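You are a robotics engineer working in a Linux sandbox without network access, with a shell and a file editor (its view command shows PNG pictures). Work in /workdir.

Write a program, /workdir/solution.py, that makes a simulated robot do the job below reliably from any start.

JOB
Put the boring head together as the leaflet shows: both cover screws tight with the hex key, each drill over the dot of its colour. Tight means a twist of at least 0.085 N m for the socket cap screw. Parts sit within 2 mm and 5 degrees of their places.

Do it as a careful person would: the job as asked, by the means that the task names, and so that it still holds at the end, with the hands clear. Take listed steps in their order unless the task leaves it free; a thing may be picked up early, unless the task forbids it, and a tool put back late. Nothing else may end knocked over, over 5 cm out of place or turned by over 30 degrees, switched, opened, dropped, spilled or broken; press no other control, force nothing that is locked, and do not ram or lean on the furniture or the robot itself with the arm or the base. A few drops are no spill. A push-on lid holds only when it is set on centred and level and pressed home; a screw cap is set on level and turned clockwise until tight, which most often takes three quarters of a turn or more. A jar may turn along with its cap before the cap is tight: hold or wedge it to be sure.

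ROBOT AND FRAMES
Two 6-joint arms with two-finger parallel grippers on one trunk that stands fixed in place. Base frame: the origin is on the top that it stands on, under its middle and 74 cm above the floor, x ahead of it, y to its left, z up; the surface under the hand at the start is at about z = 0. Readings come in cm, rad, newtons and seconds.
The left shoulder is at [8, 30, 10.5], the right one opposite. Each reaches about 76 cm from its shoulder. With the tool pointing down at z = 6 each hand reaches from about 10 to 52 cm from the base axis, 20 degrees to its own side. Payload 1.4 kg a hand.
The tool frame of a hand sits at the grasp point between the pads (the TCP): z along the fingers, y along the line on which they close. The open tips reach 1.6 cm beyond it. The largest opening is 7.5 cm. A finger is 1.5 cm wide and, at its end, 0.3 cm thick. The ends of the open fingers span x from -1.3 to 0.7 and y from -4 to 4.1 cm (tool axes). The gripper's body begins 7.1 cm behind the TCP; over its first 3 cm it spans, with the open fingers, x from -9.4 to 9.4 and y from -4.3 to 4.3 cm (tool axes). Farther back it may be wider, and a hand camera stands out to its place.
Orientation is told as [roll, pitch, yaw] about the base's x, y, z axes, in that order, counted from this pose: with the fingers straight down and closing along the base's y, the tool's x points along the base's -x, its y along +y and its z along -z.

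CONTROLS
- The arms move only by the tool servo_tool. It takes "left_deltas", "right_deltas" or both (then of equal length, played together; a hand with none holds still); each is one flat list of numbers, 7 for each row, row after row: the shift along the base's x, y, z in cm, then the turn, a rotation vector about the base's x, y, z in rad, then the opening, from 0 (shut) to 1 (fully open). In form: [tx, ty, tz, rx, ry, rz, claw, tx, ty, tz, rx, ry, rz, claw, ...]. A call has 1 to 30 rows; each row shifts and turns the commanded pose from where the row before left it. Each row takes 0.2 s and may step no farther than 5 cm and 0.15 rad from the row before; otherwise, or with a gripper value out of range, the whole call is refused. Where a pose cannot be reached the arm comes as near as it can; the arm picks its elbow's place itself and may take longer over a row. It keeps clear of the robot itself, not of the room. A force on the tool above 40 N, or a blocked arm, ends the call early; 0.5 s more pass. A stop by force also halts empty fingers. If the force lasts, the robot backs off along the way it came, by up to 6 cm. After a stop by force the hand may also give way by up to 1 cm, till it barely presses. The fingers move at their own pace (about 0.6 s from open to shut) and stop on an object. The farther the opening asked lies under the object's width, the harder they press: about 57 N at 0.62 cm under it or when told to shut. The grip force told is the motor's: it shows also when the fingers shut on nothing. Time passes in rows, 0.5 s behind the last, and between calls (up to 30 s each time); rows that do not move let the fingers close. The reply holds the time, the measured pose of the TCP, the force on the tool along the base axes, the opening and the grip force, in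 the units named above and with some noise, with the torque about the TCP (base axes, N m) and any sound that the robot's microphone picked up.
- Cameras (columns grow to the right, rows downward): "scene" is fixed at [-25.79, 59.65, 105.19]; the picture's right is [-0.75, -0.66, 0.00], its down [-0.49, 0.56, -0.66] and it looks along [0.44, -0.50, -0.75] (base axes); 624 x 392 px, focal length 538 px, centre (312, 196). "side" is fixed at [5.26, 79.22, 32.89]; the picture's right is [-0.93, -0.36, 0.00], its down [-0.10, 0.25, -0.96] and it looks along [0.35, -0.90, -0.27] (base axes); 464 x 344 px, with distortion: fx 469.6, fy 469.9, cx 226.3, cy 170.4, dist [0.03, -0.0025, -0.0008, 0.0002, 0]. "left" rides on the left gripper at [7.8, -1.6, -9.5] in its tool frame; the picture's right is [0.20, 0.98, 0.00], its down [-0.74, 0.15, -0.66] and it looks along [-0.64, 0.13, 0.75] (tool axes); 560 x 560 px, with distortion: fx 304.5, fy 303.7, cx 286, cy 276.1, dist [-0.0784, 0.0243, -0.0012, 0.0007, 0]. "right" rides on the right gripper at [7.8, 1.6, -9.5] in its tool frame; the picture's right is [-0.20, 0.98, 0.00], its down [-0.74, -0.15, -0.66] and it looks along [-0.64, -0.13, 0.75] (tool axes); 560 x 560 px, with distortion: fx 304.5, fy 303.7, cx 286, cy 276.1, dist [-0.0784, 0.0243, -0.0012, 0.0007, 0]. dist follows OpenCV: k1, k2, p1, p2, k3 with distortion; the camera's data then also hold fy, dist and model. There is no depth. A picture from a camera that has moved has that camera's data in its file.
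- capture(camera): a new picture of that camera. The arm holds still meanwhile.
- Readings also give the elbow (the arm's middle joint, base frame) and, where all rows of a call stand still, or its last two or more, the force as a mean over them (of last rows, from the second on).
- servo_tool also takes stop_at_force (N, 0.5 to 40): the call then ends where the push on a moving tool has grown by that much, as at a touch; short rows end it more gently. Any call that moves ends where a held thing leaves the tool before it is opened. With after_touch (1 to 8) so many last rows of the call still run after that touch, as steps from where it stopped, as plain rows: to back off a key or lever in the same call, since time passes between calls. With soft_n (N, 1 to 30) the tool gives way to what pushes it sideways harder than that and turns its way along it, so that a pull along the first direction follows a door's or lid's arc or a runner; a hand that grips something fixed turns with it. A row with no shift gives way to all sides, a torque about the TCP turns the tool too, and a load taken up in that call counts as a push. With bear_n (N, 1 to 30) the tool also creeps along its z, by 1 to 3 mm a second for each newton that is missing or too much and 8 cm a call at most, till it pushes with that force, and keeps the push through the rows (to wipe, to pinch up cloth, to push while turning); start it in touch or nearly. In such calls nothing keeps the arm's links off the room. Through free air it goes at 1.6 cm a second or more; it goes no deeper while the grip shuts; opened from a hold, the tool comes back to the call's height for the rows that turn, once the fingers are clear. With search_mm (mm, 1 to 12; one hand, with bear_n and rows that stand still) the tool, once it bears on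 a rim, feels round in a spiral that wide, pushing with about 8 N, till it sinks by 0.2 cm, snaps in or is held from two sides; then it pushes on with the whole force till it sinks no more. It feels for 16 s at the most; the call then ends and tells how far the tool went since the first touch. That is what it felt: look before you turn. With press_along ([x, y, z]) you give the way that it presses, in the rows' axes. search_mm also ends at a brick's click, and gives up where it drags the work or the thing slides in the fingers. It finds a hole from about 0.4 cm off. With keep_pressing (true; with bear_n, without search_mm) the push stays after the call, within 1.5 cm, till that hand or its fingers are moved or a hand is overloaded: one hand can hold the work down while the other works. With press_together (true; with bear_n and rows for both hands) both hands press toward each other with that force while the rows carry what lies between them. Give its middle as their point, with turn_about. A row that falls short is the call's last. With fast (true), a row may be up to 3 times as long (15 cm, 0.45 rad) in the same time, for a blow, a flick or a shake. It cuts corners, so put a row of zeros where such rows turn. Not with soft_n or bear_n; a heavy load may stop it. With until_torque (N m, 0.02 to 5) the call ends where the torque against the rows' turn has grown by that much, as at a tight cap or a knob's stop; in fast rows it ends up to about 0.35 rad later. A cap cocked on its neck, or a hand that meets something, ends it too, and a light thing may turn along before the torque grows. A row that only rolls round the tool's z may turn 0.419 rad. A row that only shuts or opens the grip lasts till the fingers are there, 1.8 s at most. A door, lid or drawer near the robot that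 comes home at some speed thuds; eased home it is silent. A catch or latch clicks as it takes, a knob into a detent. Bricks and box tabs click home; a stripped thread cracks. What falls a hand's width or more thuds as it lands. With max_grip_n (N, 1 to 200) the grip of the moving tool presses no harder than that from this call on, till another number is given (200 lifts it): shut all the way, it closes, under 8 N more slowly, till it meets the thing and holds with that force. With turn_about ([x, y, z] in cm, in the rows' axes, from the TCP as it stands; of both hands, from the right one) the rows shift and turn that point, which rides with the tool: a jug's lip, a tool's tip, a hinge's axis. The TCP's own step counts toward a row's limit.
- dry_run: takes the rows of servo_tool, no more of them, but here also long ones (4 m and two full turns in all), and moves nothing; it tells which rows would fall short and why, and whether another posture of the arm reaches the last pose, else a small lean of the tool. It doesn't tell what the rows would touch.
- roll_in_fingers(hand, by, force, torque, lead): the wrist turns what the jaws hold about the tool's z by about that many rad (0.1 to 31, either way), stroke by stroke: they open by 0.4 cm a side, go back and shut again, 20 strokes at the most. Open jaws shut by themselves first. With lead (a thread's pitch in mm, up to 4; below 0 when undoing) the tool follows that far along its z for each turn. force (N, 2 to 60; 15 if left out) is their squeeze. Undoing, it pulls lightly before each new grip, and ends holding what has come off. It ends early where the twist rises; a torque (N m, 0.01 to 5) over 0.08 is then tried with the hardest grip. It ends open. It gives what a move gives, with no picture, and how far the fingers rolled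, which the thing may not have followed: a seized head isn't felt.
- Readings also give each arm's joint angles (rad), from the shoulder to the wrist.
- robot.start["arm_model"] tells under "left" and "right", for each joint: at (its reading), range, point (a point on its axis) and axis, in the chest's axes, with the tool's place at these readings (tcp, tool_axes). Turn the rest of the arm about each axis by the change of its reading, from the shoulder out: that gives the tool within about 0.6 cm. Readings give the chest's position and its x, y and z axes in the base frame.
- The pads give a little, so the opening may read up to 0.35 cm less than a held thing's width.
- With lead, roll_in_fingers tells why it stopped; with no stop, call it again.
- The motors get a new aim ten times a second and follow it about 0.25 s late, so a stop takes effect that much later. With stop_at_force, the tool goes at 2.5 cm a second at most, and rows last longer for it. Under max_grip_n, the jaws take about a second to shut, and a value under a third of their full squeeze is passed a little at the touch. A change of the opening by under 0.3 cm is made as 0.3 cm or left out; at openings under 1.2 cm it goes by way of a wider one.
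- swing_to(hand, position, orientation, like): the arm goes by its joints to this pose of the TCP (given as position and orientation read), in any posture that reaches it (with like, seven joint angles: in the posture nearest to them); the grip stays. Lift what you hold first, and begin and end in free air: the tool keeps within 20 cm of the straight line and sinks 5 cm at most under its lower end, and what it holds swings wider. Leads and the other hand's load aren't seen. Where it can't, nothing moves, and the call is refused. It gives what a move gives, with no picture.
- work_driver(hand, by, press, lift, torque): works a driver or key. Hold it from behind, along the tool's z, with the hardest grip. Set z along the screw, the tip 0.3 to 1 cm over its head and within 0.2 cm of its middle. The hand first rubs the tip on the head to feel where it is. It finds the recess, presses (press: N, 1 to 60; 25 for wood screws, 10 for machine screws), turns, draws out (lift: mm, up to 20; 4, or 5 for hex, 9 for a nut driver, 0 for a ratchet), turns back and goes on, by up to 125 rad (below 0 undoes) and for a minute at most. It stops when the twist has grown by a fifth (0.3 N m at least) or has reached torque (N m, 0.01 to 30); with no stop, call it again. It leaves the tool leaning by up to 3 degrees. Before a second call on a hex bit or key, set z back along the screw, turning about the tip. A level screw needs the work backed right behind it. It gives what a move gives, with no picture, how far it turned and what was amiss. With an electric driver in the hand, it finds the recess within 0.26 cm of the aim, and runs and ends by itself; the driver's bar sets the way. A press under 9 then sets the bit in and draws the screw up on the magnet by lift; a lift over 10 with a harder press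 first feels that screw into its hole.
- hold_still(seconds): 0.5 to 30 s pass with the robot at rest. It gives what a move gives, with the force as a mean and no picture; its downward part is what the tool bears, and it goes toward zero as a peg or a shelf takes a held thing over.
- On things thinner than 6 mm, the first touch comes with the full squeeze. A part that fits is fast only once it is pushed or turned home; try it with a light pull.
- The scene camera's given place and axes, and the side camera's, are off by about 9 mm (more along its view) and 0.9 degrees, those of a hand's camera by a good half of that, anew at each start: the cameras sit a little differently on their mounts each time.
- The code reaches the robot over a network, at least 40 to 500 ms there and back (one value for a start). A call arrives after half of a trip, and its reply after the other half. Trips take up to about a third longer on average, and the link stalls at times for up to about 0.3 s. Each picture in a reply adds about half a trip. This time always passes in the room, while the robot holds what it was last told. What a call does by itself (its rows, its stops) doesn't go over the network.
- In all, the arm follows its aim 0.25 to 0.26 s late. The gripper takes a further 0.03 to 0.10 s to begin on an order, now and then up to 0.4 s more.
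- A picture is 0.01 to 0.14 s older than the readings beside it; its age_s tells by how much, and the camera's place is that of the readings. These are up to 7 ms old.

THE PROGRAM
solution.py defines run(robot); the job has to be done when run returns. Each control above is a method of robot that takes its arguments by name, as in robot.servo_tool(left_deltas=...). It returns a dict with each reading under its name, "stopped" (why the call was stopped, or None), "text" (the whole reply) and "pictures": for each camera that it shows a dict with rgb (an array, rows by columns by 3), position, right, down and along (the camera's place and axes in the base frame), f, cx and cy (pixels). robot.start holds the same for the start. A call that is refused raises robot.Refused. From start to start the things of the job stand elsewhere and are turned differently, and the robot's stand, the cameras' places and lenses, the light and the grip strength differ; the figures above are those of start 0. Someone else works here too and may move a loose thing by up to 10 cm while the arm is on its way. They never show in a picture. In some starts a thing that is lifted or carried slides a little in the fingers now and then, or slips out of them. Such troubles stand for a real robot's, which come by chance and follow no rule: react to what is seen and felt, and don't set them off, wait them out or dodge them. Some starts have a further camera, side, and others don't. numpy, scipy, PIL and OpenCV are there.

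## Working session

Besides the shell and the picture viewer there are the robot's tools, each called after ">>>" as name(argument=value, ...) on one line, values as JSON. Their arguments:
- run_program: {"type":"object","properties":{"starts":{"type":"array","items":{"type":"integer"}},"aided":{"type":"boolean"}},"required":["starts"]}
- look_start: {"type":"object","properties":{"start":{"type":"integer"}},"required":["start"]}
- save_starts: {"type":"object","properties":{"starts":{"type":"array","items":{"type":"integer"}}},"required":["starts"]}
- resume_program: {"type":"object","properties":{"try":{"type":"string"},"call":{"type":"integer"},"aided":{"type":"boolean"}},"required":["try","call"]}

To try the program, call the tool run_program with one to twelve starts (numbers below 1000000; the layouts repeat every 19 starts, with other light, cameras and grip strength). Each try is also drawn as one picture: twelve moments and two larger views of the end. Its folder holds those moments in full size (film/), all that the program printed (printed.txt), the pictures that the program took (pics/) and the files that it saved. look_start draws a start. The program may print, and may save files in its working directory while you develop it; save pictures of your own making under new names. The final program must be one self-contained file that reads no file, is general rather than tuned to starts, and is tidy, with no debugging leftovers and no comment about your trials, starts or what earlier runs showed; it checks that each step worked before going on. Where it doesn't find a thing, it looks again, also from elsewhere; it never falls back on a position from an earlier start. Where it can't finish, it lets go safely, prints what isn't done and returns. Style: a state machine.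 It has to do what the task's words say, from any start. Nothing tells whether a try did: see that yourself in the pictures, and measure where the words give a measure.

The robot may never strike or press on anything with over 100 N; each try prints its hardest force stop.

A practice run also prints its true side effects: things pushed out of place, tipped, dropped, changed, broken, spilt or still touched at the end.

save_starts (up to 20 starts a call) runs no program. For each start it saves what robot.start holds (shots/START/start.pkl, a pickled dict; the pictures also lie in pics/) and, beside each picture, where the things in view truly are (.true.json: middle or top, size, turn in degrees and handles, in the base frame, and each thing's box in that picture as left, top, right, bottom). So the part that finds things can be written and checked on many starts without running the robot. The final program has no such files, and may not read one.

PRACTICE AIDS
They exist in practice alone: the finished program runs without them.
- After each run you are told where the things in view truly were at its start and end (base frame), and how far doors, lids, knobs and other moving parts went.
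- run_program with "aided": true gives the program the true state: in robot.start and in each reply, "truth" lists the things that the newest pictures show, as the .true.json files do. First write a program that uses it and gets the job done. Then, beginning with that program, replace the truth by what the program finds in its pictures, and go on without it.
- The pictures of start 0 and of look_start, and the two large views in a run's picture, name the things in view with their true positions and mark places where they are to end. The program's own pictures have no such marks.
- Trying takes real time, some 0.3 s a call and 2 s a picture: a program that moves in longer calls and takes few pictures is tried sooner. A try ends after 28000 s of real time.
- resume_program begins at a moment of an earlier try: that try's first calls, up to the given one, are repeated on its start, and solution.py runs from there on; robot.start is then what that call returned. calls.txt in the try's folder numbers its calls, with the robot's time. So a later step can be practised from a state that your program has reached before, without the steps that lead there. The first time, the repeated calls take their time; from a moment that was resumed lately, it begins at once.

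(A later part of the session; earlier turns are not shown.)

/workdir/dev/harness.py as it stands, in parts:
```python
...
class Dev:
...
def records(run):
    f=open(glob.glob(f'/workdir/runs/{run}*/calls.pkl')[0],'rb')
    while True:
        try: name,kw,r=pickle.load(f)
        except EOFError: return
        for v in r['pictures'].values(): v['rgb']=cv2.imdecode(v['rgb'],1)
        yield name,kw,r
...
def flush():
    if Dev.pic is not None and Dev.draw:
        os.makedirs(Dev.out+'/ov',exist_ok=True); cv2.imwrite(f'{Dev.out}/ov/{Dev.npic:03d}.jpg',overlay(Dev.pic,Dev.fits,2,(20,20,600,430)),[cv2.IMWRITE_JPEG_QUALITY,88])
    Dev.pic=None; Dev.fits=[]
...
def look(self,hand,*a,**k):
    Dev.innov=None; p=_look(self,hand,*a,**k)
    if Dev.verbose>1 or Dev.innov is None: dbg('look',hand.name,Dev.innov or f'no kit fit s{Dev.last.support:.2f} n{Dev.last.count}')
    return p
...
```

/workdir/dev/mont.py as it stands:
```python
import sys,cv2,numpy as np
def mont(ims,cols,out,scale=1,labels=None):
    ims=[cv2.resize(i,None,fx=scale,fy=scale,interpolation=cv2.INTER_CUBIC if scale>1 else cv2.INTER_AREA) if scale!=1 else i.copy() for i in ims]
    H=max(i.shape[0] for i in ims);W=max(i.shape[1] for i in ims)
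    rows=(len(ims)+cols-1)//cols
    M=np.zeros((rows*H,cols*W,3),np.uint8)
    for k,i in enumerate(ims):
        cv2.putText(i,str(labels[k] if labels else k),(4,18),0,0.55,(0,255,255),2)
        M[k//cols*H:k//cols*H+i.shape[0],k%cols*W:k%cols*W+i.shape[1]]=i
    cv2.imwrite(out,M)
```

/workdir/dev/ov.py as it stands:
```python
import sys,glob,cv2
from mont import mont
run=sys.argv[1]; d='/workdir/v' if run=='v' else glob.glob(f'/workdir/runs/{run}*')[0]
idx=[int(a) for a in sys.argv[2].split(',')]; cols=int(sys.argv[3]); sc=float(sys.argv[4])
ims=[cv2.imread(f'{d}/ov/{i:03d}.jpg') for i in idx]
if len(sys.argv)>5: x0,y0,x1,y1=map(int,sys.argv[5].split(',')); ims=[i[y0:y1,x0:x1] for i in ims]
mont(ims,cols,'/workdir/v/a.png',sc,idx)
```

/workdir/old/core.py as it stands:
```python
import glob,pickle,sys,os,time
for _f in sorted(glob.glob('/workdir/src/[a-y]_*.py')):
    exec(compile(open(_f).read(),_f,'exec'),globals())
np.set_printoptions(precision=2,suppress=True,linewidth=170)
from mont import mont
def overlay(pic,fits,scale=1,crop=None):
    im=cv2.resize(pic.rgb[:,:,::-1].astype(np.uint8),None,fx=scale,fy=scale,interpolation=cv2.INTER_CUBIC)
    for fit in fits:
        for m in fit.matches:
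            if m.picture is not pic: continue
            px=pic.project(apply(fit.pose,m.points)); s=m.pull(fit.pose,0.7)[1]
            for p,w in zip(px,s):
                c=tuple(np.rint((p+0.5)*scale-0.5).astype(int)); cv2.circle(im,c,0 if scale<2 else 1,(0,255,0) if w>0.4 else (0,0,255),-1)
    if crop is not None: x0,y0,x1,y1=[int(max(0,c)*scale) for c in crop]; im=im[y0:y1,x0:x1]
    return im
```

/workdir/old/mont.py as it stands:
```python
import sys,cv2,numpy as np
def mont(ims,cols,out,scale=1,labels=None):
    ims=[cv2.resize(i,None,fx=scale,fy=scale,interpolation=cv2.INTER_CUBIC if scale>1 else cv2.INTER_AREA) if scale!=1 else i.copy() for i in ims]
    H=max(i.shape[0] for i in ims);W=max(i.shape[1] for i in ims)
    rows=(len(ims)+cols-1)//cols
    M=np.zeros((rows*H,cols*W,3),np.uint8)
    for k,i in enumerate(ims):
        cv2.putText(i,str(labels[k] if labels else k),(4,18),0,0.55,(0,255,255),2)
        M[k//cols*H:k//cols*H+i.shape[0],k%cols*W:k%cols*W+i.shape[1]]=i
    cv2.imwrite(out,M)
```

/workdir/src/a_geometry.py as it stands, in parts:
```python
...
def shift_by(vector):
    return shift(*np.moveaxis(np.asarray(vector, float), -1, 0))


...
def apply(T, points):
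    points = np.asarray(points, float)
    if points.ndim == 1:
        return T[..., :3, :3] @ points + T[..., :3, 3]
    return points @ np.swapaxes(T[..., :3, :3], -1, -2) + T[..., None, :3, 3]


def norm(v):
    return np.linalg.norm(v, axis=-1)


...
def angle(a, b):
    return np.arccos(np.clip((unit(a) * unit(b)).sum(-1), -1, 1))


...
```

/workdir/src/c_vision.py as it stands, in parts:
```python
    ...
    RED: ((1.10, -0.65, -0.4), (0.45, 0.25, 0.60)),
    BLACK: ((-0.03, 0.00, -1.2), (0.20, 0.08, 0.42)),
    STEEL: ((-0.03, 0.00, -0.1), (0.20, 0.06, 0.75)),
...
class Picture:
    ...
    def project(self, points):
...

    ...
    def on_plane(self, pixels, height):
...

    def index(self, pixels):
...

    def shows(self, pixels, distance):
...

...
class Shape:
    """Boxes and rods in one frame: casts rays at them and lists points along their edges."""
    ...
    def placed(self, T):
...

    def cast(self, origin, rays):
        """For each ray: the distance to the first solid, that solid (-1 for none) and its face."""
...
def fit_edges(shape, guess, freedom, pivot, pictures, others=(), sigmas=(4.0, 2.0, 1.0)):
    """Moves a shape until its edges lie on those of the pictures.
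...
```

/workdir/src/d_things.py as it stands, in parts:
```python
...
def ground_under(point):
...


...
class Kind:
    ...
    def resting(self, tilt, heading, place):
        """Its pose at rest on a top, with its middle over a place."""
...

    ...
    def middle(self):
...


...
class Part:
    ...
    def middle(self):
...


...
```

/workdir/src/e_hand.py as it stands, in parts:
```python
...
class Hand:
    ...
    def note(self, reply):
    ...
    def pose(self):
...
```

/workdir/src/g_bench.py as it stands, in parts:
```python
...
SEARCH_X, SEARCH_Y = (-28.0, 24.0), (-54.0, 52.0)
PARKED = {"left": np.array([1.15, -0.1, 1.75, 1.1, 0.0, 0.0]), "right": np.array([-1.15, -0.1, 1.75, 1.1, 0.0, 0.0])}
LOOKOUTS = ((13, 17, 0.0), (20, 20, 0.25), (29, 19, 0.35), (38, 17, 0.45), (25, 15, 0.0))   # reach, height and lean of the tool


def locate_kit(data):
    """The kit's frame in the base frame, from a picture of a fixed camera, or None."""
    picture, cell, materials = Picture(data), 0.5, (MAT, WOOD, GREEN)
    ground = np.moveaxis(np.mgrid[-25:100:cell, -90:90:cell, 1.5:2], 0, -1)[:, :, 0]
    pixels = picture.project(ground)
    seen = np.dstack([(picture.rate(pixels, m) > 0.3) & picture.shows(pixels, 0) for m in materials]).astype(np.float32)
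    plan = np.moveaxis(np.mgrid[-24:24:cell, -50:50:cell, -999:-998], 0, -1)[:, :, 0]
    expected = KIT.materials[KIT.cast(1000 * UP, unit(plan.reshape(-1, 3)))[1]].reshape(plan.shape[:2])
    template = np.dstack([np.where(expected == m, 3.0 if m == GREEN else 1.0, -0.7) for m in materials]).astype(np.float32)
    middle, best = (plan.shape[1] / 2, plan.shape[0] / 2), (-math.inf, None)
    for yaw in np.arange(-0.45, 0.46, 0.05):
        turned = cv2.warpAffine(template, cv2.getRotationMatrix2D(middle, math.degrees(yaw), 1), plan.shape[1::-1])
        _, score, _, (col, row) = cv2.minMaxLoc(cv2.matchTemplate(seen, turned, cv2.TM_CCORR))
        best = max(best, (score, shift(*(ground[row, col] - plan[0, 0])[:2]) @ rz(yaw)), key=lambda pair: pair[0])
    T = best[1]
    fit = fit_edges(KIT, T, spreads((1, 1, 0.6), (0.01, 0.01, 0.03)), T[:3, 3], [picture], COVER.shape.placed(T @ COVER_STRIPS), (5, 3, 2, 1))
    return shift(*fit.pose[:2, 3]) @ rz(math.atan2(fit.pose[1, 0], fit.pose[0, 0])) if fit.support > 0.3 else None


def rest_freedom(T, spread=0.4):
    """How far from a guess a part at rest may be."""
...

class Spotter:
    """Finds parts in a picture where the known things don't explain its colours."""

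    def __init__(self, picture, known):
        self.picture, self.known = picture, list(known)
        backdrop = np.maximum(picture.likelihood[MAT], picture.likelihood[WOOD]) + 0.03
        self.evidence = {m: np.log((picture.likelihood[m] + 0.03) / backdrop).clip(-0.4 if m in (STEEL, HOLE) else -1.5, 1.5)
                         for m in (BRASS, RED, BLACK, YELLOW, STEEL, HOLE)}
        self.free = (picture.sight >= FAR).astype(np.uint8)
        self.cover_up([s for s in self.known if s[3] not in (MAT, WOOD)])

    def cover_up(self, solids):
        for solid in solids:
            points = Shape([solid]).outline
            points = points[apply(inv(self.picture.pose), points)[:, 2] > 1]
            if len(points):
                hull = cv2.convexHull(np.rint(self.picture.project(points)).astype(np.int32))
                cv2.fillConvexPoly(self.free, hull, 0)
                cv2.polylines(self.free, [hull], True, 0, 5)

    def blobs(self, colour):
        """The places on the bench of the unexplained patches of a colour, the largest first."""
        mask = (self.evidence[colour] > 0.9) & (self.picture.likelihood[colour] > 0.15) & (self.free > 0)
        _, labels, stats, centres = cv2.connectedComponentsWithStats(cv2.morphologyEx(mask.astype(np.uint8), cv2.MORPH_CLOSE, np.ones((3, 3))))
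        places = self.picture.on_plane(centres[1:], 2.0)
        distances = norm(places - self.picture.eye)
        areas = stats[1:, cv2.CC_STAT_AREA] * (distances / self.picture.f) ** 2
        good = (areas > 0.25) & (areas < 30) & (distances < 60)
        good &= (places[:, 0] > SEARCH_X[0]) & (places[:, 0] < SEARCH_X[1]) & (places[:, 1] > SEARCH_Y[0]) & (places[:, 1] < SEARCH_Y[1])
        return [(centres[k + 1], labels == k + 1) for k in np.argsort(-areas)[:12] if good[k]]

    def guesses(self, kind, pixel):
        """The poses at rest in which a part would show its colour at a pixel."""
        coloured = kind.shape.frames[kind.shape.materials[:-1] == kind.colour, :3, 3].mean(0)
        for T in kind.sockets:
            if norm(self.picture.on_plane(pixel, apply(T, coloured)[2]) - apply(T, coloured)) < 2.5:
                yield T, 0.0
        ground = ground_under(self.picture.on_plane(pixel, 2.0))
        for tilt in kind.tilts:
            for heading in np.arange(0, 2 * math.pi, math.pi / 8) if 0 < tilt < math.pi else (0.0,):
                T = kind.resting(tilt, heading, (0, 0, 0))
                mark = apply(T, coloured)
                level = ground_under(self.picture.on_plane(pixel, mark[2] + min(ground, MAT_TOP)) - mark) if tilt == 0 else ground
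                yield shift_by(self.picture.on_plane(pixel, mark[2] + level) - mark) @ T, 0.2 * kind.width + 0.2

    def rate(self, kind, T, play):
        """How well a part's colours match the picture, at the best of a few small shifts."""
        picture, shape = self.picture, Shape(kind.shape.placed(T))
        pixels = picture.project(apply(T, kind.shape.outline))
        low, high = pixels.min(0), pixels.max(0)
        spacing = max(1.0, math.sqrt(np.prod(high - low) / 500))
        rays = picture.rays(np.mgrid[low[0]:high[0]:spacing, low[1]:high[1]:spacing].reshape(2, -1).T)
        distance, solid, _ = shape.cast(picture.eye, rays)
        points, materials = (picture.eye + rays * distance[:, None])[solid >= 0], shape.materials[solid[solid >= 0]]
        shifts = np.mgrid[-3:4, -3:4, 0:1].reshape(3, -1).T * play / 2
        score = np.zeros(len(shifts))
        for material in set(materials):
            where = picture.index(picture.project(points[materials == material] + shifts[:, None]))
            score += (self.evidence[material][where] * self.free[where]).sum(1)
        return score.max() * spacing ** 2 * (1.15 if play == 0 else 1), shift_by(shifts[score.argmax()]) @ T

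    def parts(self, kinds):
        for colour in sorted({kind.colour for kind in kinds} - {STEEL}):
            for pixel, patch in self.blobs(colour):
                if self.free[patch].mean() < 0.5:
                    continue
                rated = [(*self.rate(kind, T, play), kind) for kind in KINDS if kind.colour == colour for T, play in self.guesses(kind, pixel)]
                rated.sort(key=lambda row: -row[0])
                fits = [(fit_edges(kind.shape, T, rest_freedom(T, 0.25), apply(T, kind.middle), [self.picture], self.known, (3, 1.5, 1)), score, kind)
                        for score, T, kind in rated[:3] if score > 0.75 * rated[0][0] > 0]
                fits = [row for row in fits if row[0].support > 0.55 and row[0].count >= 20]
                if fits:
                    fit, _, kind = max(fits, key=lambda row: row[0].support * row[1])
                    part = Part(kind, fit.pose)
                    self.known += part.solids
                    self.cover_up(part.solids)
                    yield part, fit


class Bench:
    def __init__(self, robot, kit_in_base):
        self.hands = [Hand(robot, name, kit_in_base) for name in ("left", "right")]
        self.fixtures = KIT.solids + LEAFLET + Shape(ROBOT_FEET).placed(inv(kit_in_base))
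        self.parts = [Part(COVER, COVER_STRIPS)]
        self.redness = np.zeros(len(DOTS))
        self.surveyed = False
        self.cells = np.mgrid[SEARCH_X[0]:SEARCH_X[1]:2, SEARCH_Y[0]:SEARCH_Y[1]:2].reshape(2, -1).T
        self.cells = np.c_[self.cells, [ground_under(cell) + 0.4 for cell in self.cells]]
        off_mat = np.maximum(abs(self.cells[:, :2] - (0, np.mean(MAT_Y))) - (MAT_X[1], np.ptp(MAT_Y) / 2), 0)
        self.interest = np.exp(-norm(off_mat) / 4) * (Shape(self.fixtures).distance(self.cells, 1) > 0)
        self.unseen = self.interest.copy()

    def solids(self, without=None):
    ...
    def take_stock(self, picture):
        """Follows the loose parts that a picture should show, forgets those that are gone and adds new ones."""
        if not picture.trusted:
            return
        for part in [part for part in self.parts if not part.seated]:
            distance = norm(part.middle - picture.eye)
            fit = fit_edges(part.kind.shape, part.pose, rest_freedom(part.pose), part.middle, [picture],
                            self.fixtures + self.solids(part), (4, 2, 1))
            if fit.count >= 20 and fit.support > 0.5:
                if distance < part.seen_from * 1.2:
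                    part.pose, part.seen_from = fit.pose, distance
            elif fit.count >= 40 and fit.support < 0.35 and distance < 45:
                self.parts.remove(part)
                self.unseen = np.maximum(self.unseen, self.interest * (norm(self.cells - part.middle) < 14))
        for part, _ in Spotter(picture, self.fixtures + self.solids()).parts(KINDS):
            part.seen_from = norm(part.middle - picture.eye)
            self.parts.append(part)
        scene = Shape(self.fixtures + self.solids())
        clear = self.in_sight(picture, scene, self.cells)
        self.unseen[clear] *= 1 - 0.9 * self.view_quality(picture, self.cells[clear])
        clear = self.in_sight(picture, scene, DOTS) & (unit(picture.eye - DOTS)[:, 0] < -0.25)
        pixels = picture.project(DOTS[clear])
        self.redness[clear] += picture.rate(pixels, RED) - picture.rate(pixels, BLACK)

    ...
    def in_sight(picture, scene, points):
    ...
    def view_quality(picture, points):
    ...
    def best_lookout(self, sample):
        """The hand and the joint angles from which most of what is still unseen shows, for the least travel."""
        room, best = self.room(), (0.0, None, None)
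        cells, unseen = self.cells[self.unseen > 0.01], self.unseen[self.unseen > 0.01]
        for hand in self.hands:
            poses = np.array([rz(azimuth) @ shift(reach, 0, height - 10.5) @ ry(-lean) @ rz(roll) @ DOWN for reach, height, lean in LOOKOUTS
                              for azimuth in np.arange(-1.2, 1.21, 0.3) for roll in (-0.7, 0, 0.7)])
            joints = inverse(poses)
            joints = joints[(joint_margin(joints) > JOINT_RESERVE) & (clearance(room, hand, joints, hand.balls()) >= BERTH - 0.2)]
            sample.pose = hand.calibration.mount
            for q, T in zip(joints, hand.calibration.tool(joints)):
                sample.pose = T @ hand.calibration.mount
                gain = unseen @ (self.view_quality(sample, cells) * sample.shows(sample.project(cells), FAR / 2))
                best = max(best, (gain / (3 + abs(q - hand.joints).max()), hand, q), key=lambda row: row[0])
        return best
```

View /workdir/v/a.png

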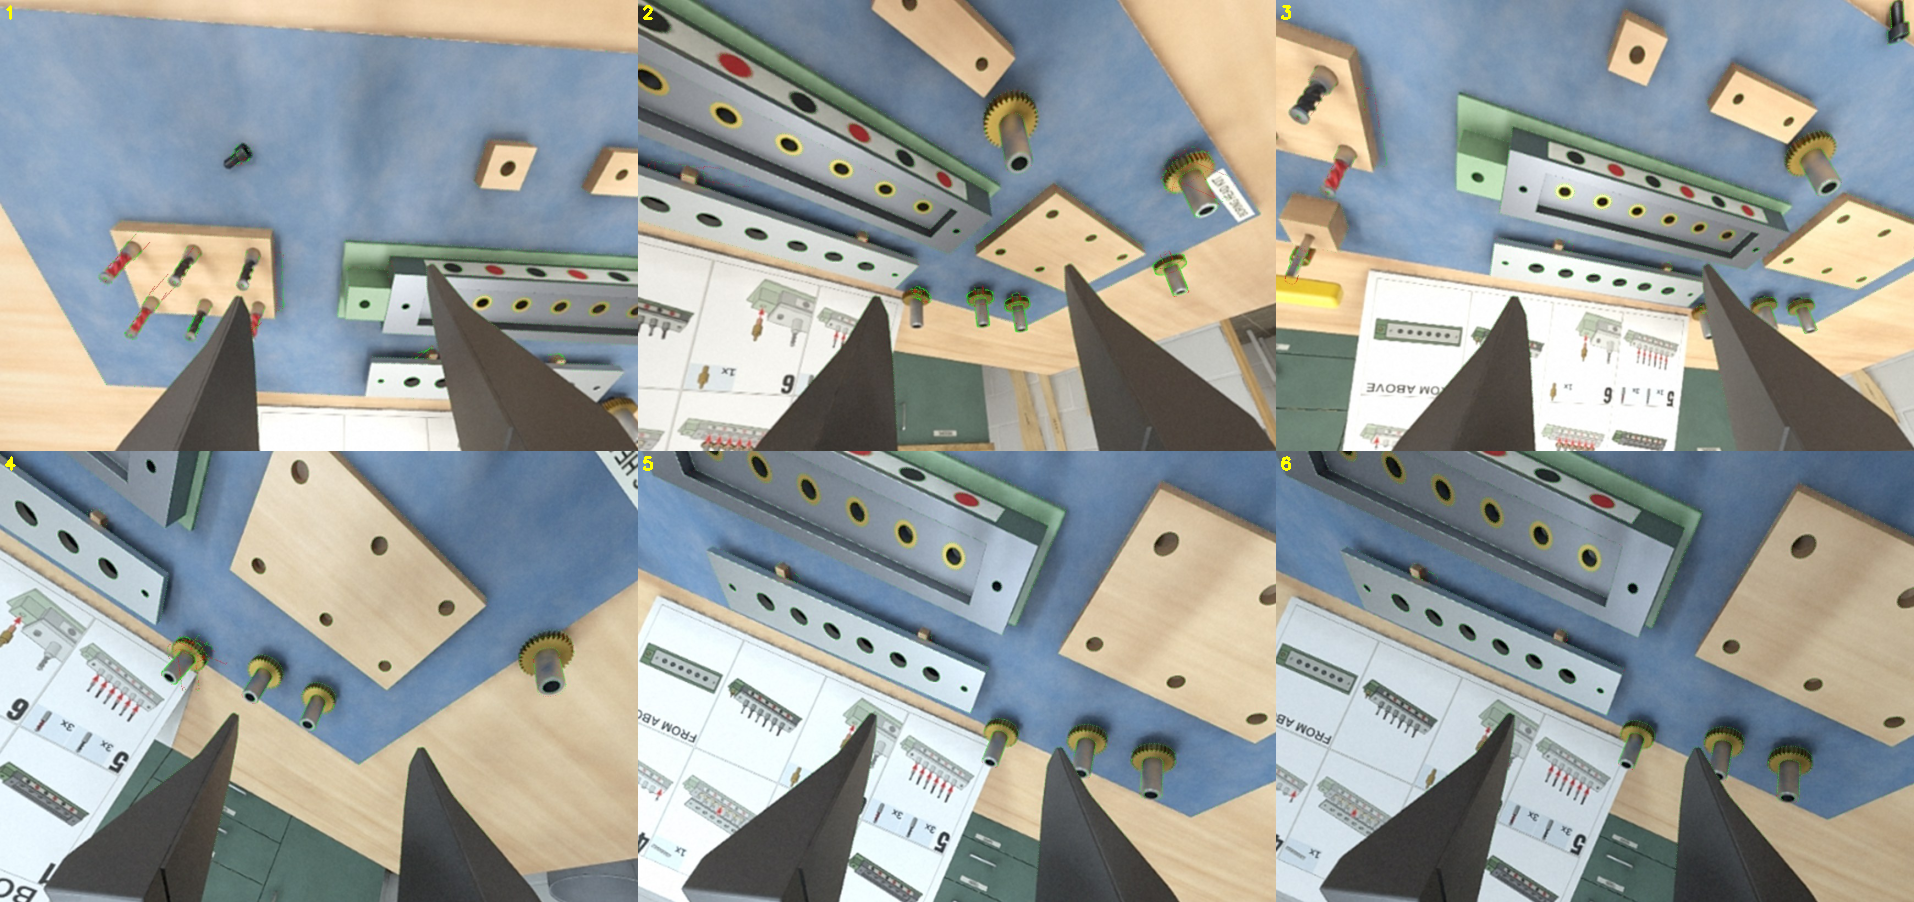

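```bash
cd /workdir; python - <<'E'
s=open('src/g_bench.py').read()
a=s.index('class Spotter'); b=s.index('class Bench')
s=s[:a]+'''class Spotter:
    """Finds parts in a picture where the known things don't explain its colours."""

    def __init__(self, picture, fixtures, parts):
        self.picture, self.known = picture, fixtures + parts
        backdrop = picture.likelihood[[MAT, WOOD, WHITE]].max(0) + 0.03
        self.evidence = {m: np.log((picture.likelihood[m] + 0.03) / backdrop).clip(-0.4 if m in (STEEL, HOLE) else -1.5, 1.5)
                         for m in (BRASS, RED, BLACK, YELLOW, STEEL, HOLE)}
        self.free = np.ones(picture.sight.shape, np.uint8)
        for solid in fixtures:
            if solid[3] == WOOD and solid[2].max() < BACKDROP_SIZE:
                self.paint(Shape([solid]).outline, 0)
                self.paint(Shape([solid]).outline * (1, 1, 0) + UP * (solid[1][2, 3] + solid[2][2]), 1, 0)
        self.cover_up([solid for solid in self.known if solid[3] not in (MAT, WOOD, UNKNOWN)])
        self.free[picture.sight < FAR] = 0

    def paint(self, points, value, rim=4):
        points = points[apply(inv(self.picture.pose), points)[:, 2] > 1]
        if len(points):
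            hull = cv2.convexHull(np.rint(self.picture.project(points)).astype(np.int32))
            cv2.fillConvexPoly(self.free, hull, value)
            cv2.polylines(self.free, [hull], True, 0, max(rim, 1))

    def cover_up(self, solids):
        for solid in solids:
            self.paint(Shape([solid]).outline, 0)

    def blobs(self, colour):
        """The middles and masks of the unexplained patches of a colour on the bench, the largest first."""
        mask = (self.evidence[colour] > 0.9) & (self.picture.likelihood[colour] > 0.15) & (self.free > 0)
        _, labels, stats, centres = cv2.connectedComponentsWithStats(cv2.morphologyEx(mask.astype(np.uint8), cv2.MORPH_CLOSE, np.ones((3, 3))))
        places = self.picture.on_plane(centres[1:], 3.5)
        distances = norm(places - self.picture.eye)
        areas = stats[1:, cv2.CC_STAT_AREA] * (distances / self.picture.f) ** 2
        good = (areas > 0.25) & (areas < 30) & (distances < 55) & is_searched(places)
        return [(centres[k + 1], labels == k + 1) for k in np.argsort(-areas * good)[:12] if good[k]]

    def guesses(self, kind, pixel):
        """The poses at rest in which a part would show its colour at a pixel."""
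        coloured = kind.shape.frames[kind.shape.materials[:-1] == kind.colour, :3, 3].mean(0)
        for tilt in kind.tilts:
            upright = kind.resting(tilt, 0, (0, 0, 0))
            place = self.picture.on_plane(pixel, apply(upright, coloured)[2] + MAT_TOP)
            for level in {round(ground_under(place + step), 1) for step in 0.7 * np.vstack([np.eye(3)[:2], -np.eye(3)[:2]])}:
                for heading in np.arange(0, 2 * math.pi, math.pi / 8) if 0 < tilt < math.pi else (0.0,):
                    mark = apply(rz(heading) @ upright, coloured)
                    yield shift_by(self.picture.on_plane(pixel, mark[2] + level) - mark) @ rz(heading) @ upright

    def rate(self, kind, T, play):
        """How much of the picture a part explains at the best of a few small shifts, and that pose; 0 if its colour isn't there."""
        picture, shape = self.picture, Shape(kind.shape.placed(T))
        pixels = picture.project(apply(T, kind.shape.outline))
        if picture.shows(pixels, FAR / 2).mean() < 0.8:
            return 0.0, T
        low, high = pixels.min(0), pixels.max(0)
        spacing = max(1.0, math.sqrt(np.prod(high - low) / 500))
        rays = picture.rays(np.mgrid[low[0]:high[0]:spacing, low[1]:high[1]:spacing].reshape(2, -1).T)
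        distance, solid, _ = shape.cast(picture.eye, rays)
        points, materials = (picture.eye + rays * distance[:, None])[solid >= 0], shape.materials[solid[solid >= 0]]
        shifts = np.mgrid[-3:4, -3:4, 0:1].reshape(3, -1).T * play / 3
        rows, cols = picture.index(picture.project(points + shifts[:, None]))
        votes = np.zeros(rows.shape)
        for material in set(materials):
            k = materials == material
            votes[:, k] = self.evidence[material][rows[:, k], cols[:, k]] * self.free[rows[:, k], cols[:, k]]
        best, coloured = votes.sum(1).argmax(), materials == kind.colour
        pure = votes[best, coloured].sum() > 0.45 * coloured.sum()
        return pure * votes[best].sum() * spacing ** 2, shift_by(shifts[best]) @ T

    def confirm(self, rated, spread):
        """The part whose edges and colours fit best, out of rows of score, pose and kind; or None."""
        best, best_merit = None, 0
        top = sorted(rated, key=lambda row: -row[0])[:4]
        for score, T, kind in top:
            if score > 0.75 * top[0][0] > 0:
                fit = fit_edges(kind.shape, T, rest_freedom(T, spread), apply(T, kind.middle), [self.picture], self.known, (3, 1.5, 1))
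                merit = fit.support * score * (1.15 if abs(angle(fit.pose[:3, 2], UP) - kind.tilts[0]) < 0.3 else 1)
                if fit.support > 0.55 and fit.count >= 20 and fit.strain < 4 and merit > best_merit:
                    best, best_merit = Part(kind, fit.pose, seen_from=norm(apply(fit.pose, kind.middle) - self.picture.eye)), merit
        if best:
            self.known = self.known + best.solids
            self.cover_up(best.solids)
        return best

    def parts(self):
        kinds = [kind for kind in KINDS if kind is not COVER]
        found = [self.confirm([(*self.rate(kind, T, 0.15), kind)], 0.1) for kind in kinds for T in kind.sockets
                 if norm(T[:3, 3] - self.picture.eye) < 50 and abs(Shape(self.known).distance(apply(T, kind.middle + UP * 0.7), 1)) > 0.5]
        for colour in (BRASS, YELLOW, RED, BLACK):
            for pixel, patch in self.blobs(colour):
                if self.free[patch].mean() > 0.5:
                    found.append(self.confirm([(*self.rate(kind, T, 0.3 * kind.width + 0.2), kind) for kind in kinds if kind.colour == colour
                                               for T in self.guesses(kind, pixel)], 0.25))
        return [part for part in found if part]


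'''+s[b:]
s=s.replace('''def locate_kit(data):''','''def is_searched(places):
    """Whether places lie on the part of the table around the mat, and not behind the leaflet."""
    x, y = places[..., 0], places[..., 1]
    return (x > SEARCH_X[0]) & (x < np.where(abs(y) < 24, 17, SEARCH_X[1])) & (y > SEARCH_Y[0]) & (y < SEARCH_Y[1])


def locate_kit(data):''')
a=s.index('        for part in [part for part in self.parts if not part.seated]:'); b=s.index('        clear = self.in_sight(picture, scene, DOTS)')
s=s[:a]+'''        doubted = {}
        for part in [part for part in self.parts if not part.seated]:
            distance = norm(part.middle - picture.eye)
            fit = fit_edges(part.kind.shape, part.pose, rest_freedom(part.pose), part.middle, [picture],
                            self.fixtures + self.solids(part), (4, 2, 1))
            if fit.count >= 20 and fit.support > 0.6 and distance < part.seen_from * 1.1:
                part.pose, part.seen_from = fit.pose, distance
            elif fit.count >= 20 and fit.support < 0.6:
                doubted[part] = fit.support < 0.4 and fit.count >= 35 and distance < 40
        sure = [solid for part in self.parts if part not in doubted or part.kind is COVER for solid in part.solids]
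        for found in Spotter(picture, self.fixtures, sure).parts():
            same = [part for part in doubted if part.kind.colour == found.kind.colour and norm(part.middle - found.middle) < 2.2]
            if all(doubted[part] or found.seen_from < 1.3 * part.seen_from for part in same):
                doubted.update((part, True) for part in same)
                self.parts.append(found)
        for part in [part for part, gone in doubted.items() if gone]:
            self.parts.remove(part)
        scene = Shape(self.fixtures + self.solids())
        clear = self.in_sight(picture, scene, self.cells)
        framed = picture.shows(picture.project(self.cells), FAR / 2)
        self.unseen *= 1 - np.where(clear, 0.85, 0.3 * framed) * self.view_quality(picture, self.cells)
'''+s[b:]
s=s.replace("self.interest = np.exp(-norm(off_mat) / 4) * (Shape(self.fixtures).distance(self.cells, 1) > 0)","self.interest = np.exp(-norm(off_mat) / 4) * is_searched(self.cells) * np.where(self.cells[:, 2] > 1.5, 0.4, 1)\n        self.interest *= Shape(self.fixtures + self.solids()).distance(self.cells + UP * 0.6, 1) > 0")
s=s.replace("gain / (3 + abs(q - hand.joints).max())","gain * (abs(q - hand.joints).max() > 0.2) / (3 + abs(q - hand.joints).max())")
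s=s.replace("(38, 17, 0.45), (25, 15, 0.0))","(27, 15, 0.0), (38, 15, 0.25), (46, 15, 0.45))")
open('src/g_bench.py','w').write(s)
E
cat > dev/stock.py <<'E'
from harness import *
run=sys.argv[1]; show=[int(a) for a in sys.argv[2].split(',')] if len(sys.argv)>2 else []
Dev.out='/workdir/v'; g=records(run)
class R:
    start=next(g)[2]
    def capture(camera): return R.pic
b=Bench(R,locate_kit(R.start['pictures']['scene']))
for name,kw,r in g:
    if name!='capture':
        for h in b.hands: h.note(r)
        continue
    R.pic=r; h=[h for h in b.hands if h.name==kw['camera']][0]; p=b.look(h); old=list(b.parts); t=time.time(); k=len(Dev.fits); b.take_stock(p)
    if Dev.npic in show: print([(f.support.__round__(2),f.count,round(float(f.strain),1),f.pose[:2,3]) for f in Dev.fits[k:] if f.count])
    s=''.join(f' +{q.kind.name}{q.middle.round(1)}t{math.degrees(angle(q.pose[:3,2],UP)):.0f}' for q in b.parts if q not in old)+''.join(f' -{q.kind.name}{q.middle.round(1)}' for q in old if q not in b.parts)
    if s: print(Dev.npic,f'{time.time()-t:.1f}s',s)
    if Dev.npic>=(int(sys.argv[3]) if len(sys.argv)>3 else 20): break
flush(); print([sum(p.kind is k for p in b.parts) for k in KINDS])
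E
cd dev; python stock.py 007_start32; python stock.py 007_start19
```

```text
1 0.5s  +spindle[ 2.  18.6  3.7]t1 +spindle[ 8.4 30.4  3.5]t0 +spindle[-10.5  16.6   3.6]t0 +screw[ 14.4 -25.1   1.4]t86
2 0.2s  +red drill[ -3.  -31.8   4.1]t0 +red drill[  2. -23.   4.]t0 +red drill[  2.  -31.8   4.1]t0 +black drill[ -3.  -27.4   4. ]t0 +black drill[  2.  -27.4   4.1]t0 +screw[ -2.  -20.5   1.4]t80
3 0.4s  +spindle[-12.3  27.    3.5]t0 +spindle[ 7.9 18.8  3.5]t1 +spindle[ 5.2 43.3  1.5]t99
4 0.3s  +black drill[ -3.  -23.1   4. ]t0 -screw[ -2.  -20.5   1.4]
5 0.4s  +index pin[ 14.1 -24.5   3.3]t0
[6, 1, 1, 0, 3, 3, 1]
1 0.2s  +red drill[ -3.  -31.8   4. ]t0 +red drill[  2.1 -31.9   4. ]t0 +black drill[ -3. -23.   4.]t0 +black drill[ -3.  -27.4   4. ]t0 +black drill[  2.  -27.4   4. ]t0 +screw[ -9.6 -23.5   1.8]t43
2 0.6s  +spindle[-13.8  23.8   3.5]t1 +spindle[-8.7  9.   3.5]t0 +spindle[-7.  37.6  3.3]t0 +spindle[10.4 23.1  3.5]t0 +spindle[ 9.2 28.7  3.5]t0 +spindle[14.3 16.1  3.5]t0
3 0.4s  +red drill[  2. -23.   4.]t0 +screw[-16.4   8.2   0.4]t81
8 0.4s  +key[ 10.5 -27.    5.5]t0
9 0.4s  +index pin[ 17.8 -31.    0.7]t77
[6, 1, 2, 1, 3, 3, 1]
```

```bash
cd /workdir/dev; python stock.py 007_start32 1,2,3,4,5,6 7| cut -c1-900; python ov.py v 1,2,3,4,5,6 3 0.55
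```

```text
[(0.84, 334, 0.4, array([10.84, -0.01])), (0.76, 207, 0.8, array([ 1.98, 18.61])), (0.77, 221, 0.4, array([ 8.38, 30.39])), (0.48, 211, 1.6, array([ 6.96, 29.16])), (0.39, 214, 2.0, array([-11.16,  15.99])), (0.37, 215, 2.5, array([-10.81,  15.84])), (0.74, 152, 1.7, array([-10.49,  16.57])), (0.36, 213, 2.0, array([-11.25,  16.26])), (0.38, 90, 1.6, array([ 5.59, 19.33])), (0.59, 39, 1.0, array([ 14.89, -25.95])), (0.62, 37, 1.6, array([ 14.86, -25.91])), (0.35, 54, 1.0, array([-12.83,   9.17])), (0.39, 47, 3.4, array([ 4.06, 21.29])), (0.37, 63, 2.5, array([ 7.05, 17.33])), (0.33, 65, 3.3, array([ 6.1 , 18.68])), (0.4, 62, 2.4, array([ 6.42, 18.38]))]
1 0.5s  +spindle[ 2.  18.6  3.7]t1 +spindle[ 8.4 30.4  3.5]t0 +spindle[-10.5  16.6   3.6]t0 +screw[ 14.4 -25.1   1.4]t86
[(0.82, 33, 0.3, array([10.86,  0.04])), (0.85, 4, 0.7, array([ 14.55, -25.94])), (0.77, 88, 0.6, array([ -3.  , -31.77])), (0.81, 80, 0.7, array([  2.02, -22.96])), (0.79, 76, 0.3, array([  1.98, -31.81])), (0.8, 79, 1.0, array([ -2.97, -27.38])), (0.81, 78, 0.6, array([  1.99, -27.43])), (0.69, 25, 0.9, array([ -2.02, -20.67])), (0.7, 22, 1.4, array([ -2.16, -21.51])), (0.76, 16, 2.1, array([ -2.14, -21.55])), (0.59, 42, 0.7, array([ -0.91, -16.78]))]
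2 0.2s  +red drill[ -3.  -31.8   4.1]t0 +red drill[  2. -23.   4.]t0 +red drill[  2.  -31.8   4.1]t0 +black drill[ -3.  -27.4   4. ]t0 +black drill[  2.  -27.4   4.1]t0 +screw[ -2.  -20.5   1.4]t80
[(0.85, 293, 0.4, array([10.84, -0.03])), (0.78, 205, 1.1, array([ 1.99, 18.57])), (0.8, 178, 0.1, array([ 8.4 , 30.41])), (0.74, 167, 1.4, array([-10.55,  16.57])), (0.71, 211, 0.6, array([-12.3 ,  27.02])), (0.49, 221, 4.5, array([-12.26,  26.66])), (0.47, 220, 4.2, array([-12.44,  26.72])), (0.77, 202, 1.1, array([ 7.9 , 18.81])), (0.61, 62, 2.2, array([ 3.87, 41.09])), (0.52, 85, 1.7, array([ 3.47, 41.34])), (0.54, 116, 1.3, array([ 4.62, 43.7 ])), (0.55, 90, 3.5, array([ 4.93, 41.13]))]
3 0.4s  +spindle[-12.3  27.    3.5]t0 +spindle[ 7.9 18.8  3.5]t1 +spindle[ 5.2 43.3  1.5]t99
[(0.85, 326, 0.4, array([10.81,  0.  ])), (0.81, 196, 0.2, array([ 1.99, 18.61])), (0.78, 158, 0.2, array([ 8.41, 30.41])), (0.79, 220, 0.7, array([-10.56,  16.51])), (0.81, 90, 0.4, array([  2.03, -23.04])), (0.84, 11, 0.2, array([ -2.99, -27.4 ])), (0.81, 89, 0.5, array([  1.95, -27.36])), (0.39, 59, 1.5, array([ -2.22, -21.38])), (0.81, 113, 0.4, array([ 7.9 , 18.84])), (0.8, 106, 1.1, array([ -2.95, -23.13]))]
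4 0.2s  +black drill[ -3.  -23.1   4. ]t0 -screw[ -2.  -20.5   1.4]
[(0.85, 519, 0.2, array([10.84, -0.  ])), (0.77, 211, 0.4, array([ 1.99, 18.62])), (0.78, 188, 0.4, array([ 8.38, 30.38])), (0.55, 43, 2.4, array([ 15.  , -25.48])), (0.72, 91, 0.4, array([  1.98, -22.94])), (0.79, 192, 0.2, array([ 7.89, 18.78])), (0.54, 44, 0.9, array([ 20.16, -35.66])), (0.38, 94, 1.3, array([ 19.88, -35.8 ])), (0.82, 130, 0.9, array([ 14.09, -24.49])), (0.57, 116, 2.0, array([ 19.46, -29.88])), (0.56, 97, 1.2, array([ 16.06, -26.1 ])), (0.29, 76, 2.4, array([ 20.18, -44.59]))]
5 0.4s  +index pin[ 14.1 -24.5   3.3]t0
[(0.85, 511, 0.2, array([10.83, -0.01])), (0.78, 209, 0.6, array([ 1.99, 18.61])), (0.76, 190, 0.1, array([ 8.39, 30.38])), (0.54, 31, 0.6, array([-10.45,  16.59])), (0.82, 211, 0.3, array([ 7.89, 18.8 ])), (0.67, 125, 2.6, array([ 4.56, 40.64]))]
[6, 1, 1, 0, 3, 3, 1]
```

View /workdir/v/a.png

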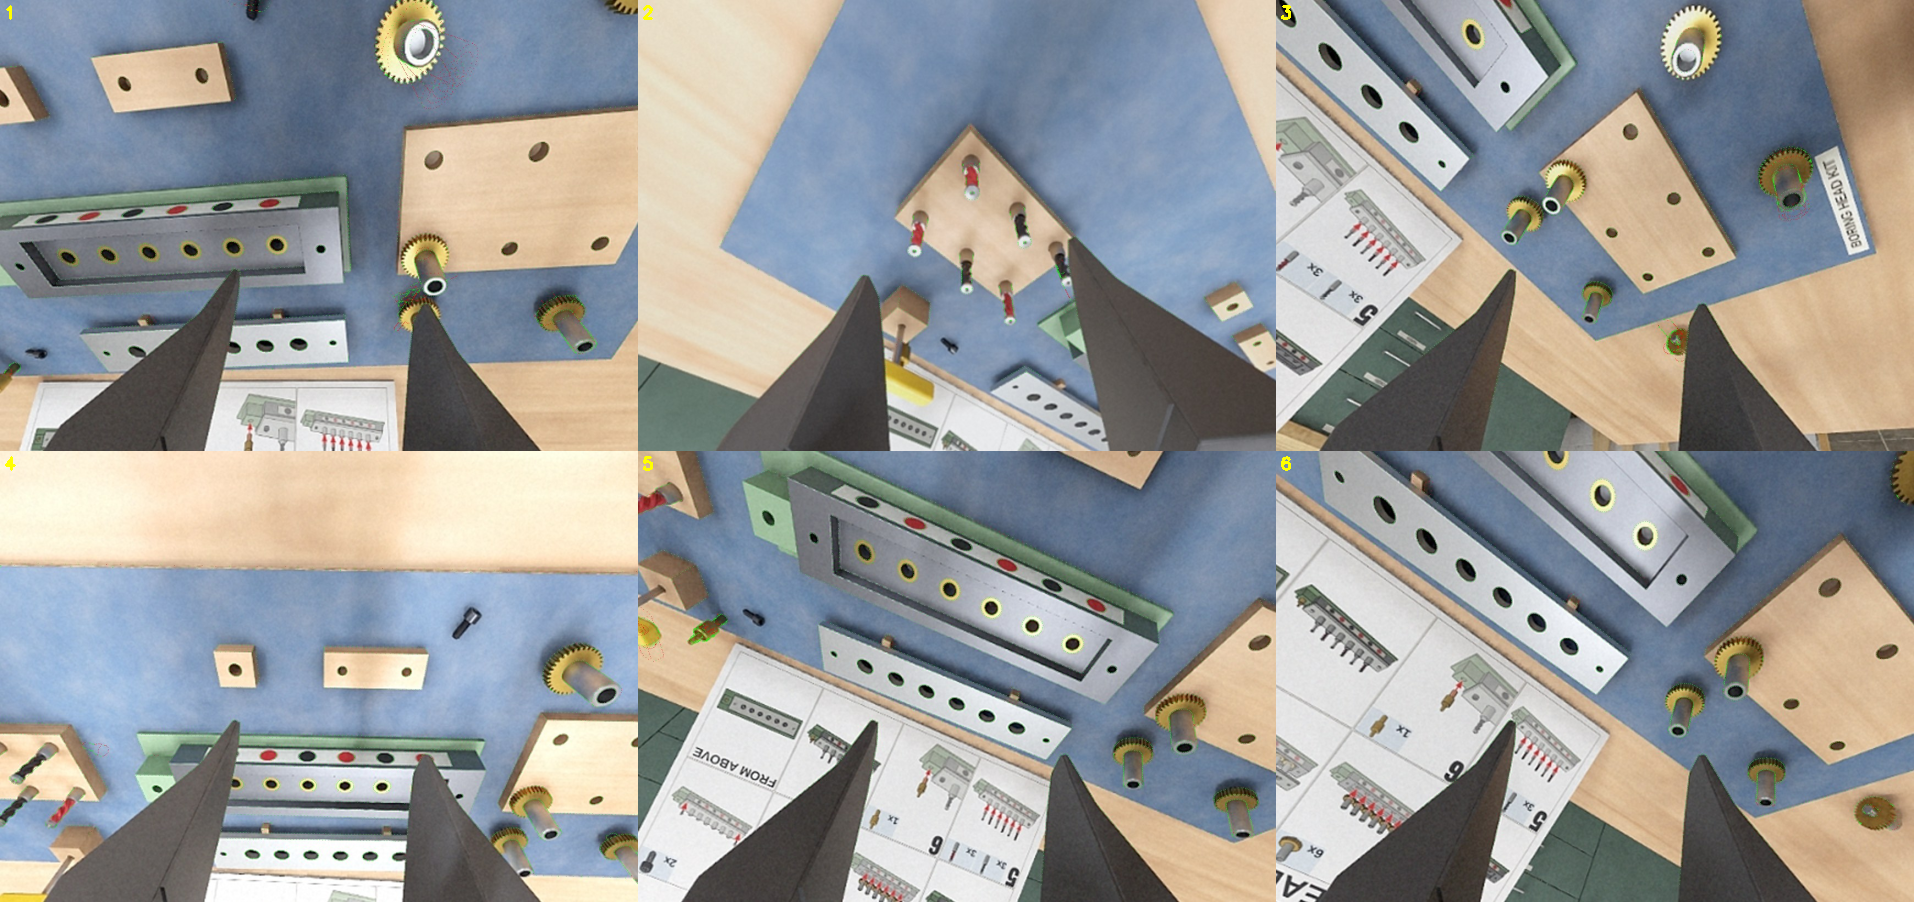

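```bash
cd /workdir/dev; cat > col.py <<'E'
from harness import *
Dev.draw=False
for run,places in (('007_start32',[(-13,9,1.3),(11.9,-20.5,1.3)]),('007_start19',[(-16.5,7.7,0.9),(-9.4,-23.8,1.3)])):
    g=records(run)
    class R:
        start=next(g)[2]
        def capture(camera): return R.pic
    b=Bench(R,locate_kit(R.start['pictures']['scene'])); n=0
    for name,kw,r in g:
        if name!='capture':
            for h in b.hands: h.note(r)
            continue
        R.pic=r; h=[h for h in b.hands if h.name==kw['camera']][0]; p=b.look(h); n+=1
        rr,gg,bb=cv2.split(np.log(cv2.GaussianBlur(p.rgb,(0,0),0.7)+12)); C=np.dstack([rr-bb,gg-(rr+bb)/2,(rr+gg+bb)/3])-p.tint
        for x in places:
            px=p.project(np.array(x)); d=norm(np.array(x)-p.eye)
            if not p.shows(px,d): continue
            u,v=px.astype(int); w=int(1.2*p.f/d); c=C[v-w:v+w,u-w:u+w].reshape(-1,3); k=int(1.1*(p.f/d)**2); c=c[np.argsort(c[:,2])[:k]]
            print(run,n,round(d),c.mean(0),c.std(0),np.percentile(c[:,2],[10,90]),p.tint)
        if n>=9: break
E
python col.py
```

```text
007_start32 1 47 [-0.44 -0.02 -1.24] [0.13 0.02 0.22] [-1.52 -0.98] [ 0.12 -0.01  4.78]
007_start32 2 35 [-0.45 -0.02 -1.18] [0.08 0.02 0.31] [-1.6  -0.79] [ 0.12 -0.01  4.96]
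007_start32 4 26 [-0.42 -0.03 -1.29] [0.11 0.02 0.16] [-1.54 -1.09] [ 0.13 -0.01  5.11]
007_start32 5 42 [-0.45 -0.03 -1.26] [0.13 0.03 0.24] [-1.47 -0.97] [ 0.11 -0.01  4.73]
007_start19 1 25 [-0.36 -0.01 -1.25] [0.11 0.01 0.23] [-1.59 -1.05] [0.16 0.   4.99]
007_start19 3 32 [ 0.05 -0.01 -1.39] [0.2  0.02 0.23] [-1.7  -1.14] [0.15 0.01 4.98]
007_start19 7 23 [-0.37 -0.02 -1.37] [0.08 0.01 0.17] [-1.55 -1.07] [0.17 0.01 5.2 ]
```

```bash
cd /workdir; sed -i 's/BLACK: ((-0.03, 0.00, -1.2), (0.20, 0.08, 0.42))/BLACK: ((-0.15, 0.00, -1.3), (0.33, 0.08, 0.36))/' src/c_vision.py; sed -i 's/if fit.support > 0.55 and fit.count >= 20 and fit.strain/if fit.support > 0.63 and fit.count >= 20 and fit.strain/; s/fit.count >= 20 and fit.support > 0.6 and/fit.count >= 20 and fit.support > 0.63 and/; s/fit.count >= 20 and fit.support < 0.6:/fit.count >= 20 and fit.support < 0.63:/; s/doubted\[part\] = fit.support < 0.4 and/doubted[part] = fit.support < 0.45 and/' src/g_bench.py; cd dev; cat > strip.py <<'E'
from harness import *
Dev.draw=False; ims=[]
for run in ('007_start32','007_start19'):
    g=records(run)
    class R:
        start=next(g)[2]
        def capture(camera): return R.pic
    b=Bench(R,locate_kit(R.start['pictures']['scene'])); n=0
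    for name,kw,r in g:
        if name!='capture':
            for h in b.hands: h.note(r)
            continue
        R.pic=r; h=[h for h in b.hands if h.name==kw['camera']][0]; p=b.look(h); n+=1
        if n in (1,5):
            G=np.moveaxis(np.mgrid[10:6:-0.025,9:-9:-0.025,1.8:2],0,-1)[:,:,0]; im=cv2.remap(p.rgb,p.project(G).astype(np.float32),None,cv2.INTER_CUBIC).clip(0,255).astype(np.uint8)[:,:,::-1].copy()
            im[::40,::4]=(0,0,255); im[::4,::40]=(0,0,255); ims.append(im)
        if n>=5: break
mont(ims,2,'../v/a.png')
E
python strip.py;  python stock.py 007_start32; python stock.py 007_start19
```

```text
1 0.7s  +spindle[ 2.  18.6  3.7]t1 +spindle[ 8.4 30.4  3.5]t0 +spindle[-10.5  16.6   3.6]t0 +screw[ 11.8 -20.4   1.3]t77 +screw[ 14.3 -24.9   1.4]t80
2 0.2s  +red drill[ -3.  -31.8   4.1]t0 +red drill[  2. -23.   4.]t0 +red drill[  2.  -31.8   4.1]t0 +black drill[ -3.  -27.4   4. ]t0 +black drill[  2.  -27.4   4.1]t0 +screw[ -1.9 -20.2   1.4]t79
3 0.6s  +spindle[-12.3  27.    3.5]t0 +spindle[ 7.9 18.8  3.5]t1
4 0.4s  +black drill[ -3.  -23.1   4. ]t0 +screw[-13.    9.    1.3]t79 -screw[ -1.9 -20.2   1.4]
5 0.5s  +index pin[ 14.1 -24.5   3.3]t0
6 0.4s  +spindle[ 4.6 43.2  1.4]t103
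[6, 1, 3, 0, 3, 3, 1]
1 0.3s  +red drill[ -3.  -31.8   4. ]t0 +red drill[  2.1 -31.9   4. ]t0 +black drill[ -3. -23.   4.]t0 +black drill[  2.  -27.4   4. ]t0 +screw[ -9.4 -23.8   1.3]t77 +black drill[ 8.2 -7.4  1.4]t92
2 0.7s  +spindle[-13.8  23.8   3.5]t1 +spindle[-8.7  9.   3.5]t0 +spindle[-7.  37.6  3.3]t0 +spindle[10.4 23.1  3.5]t0 +spindle[ 9.2 28.7  3.5]t0 +spindle[14.3 16.1  3.5]t0
3 0.4s  +red drill[  2. -23.   4.]t0 +screw[-16.4   7.8   0.9]t35
7 0.3s  +black drill[ -3.  -27.4   4.1]t1
8 0.4s  +key[ 10.5 -27.    5.5]t0
9 0.6s  -black drill[ 8.2 -7.4  1.4]
10 0.3s  +black drill[7.9 9.  1.3]t87
11 0.3s  +black drill[8.1 4.1 1.4]t92
15 0.3s  +screw[8.  3.4 1.4]t82 -black drill[8.1 4.  1.4]
[6, 1, 3, 1, 3, 4, 0]
```

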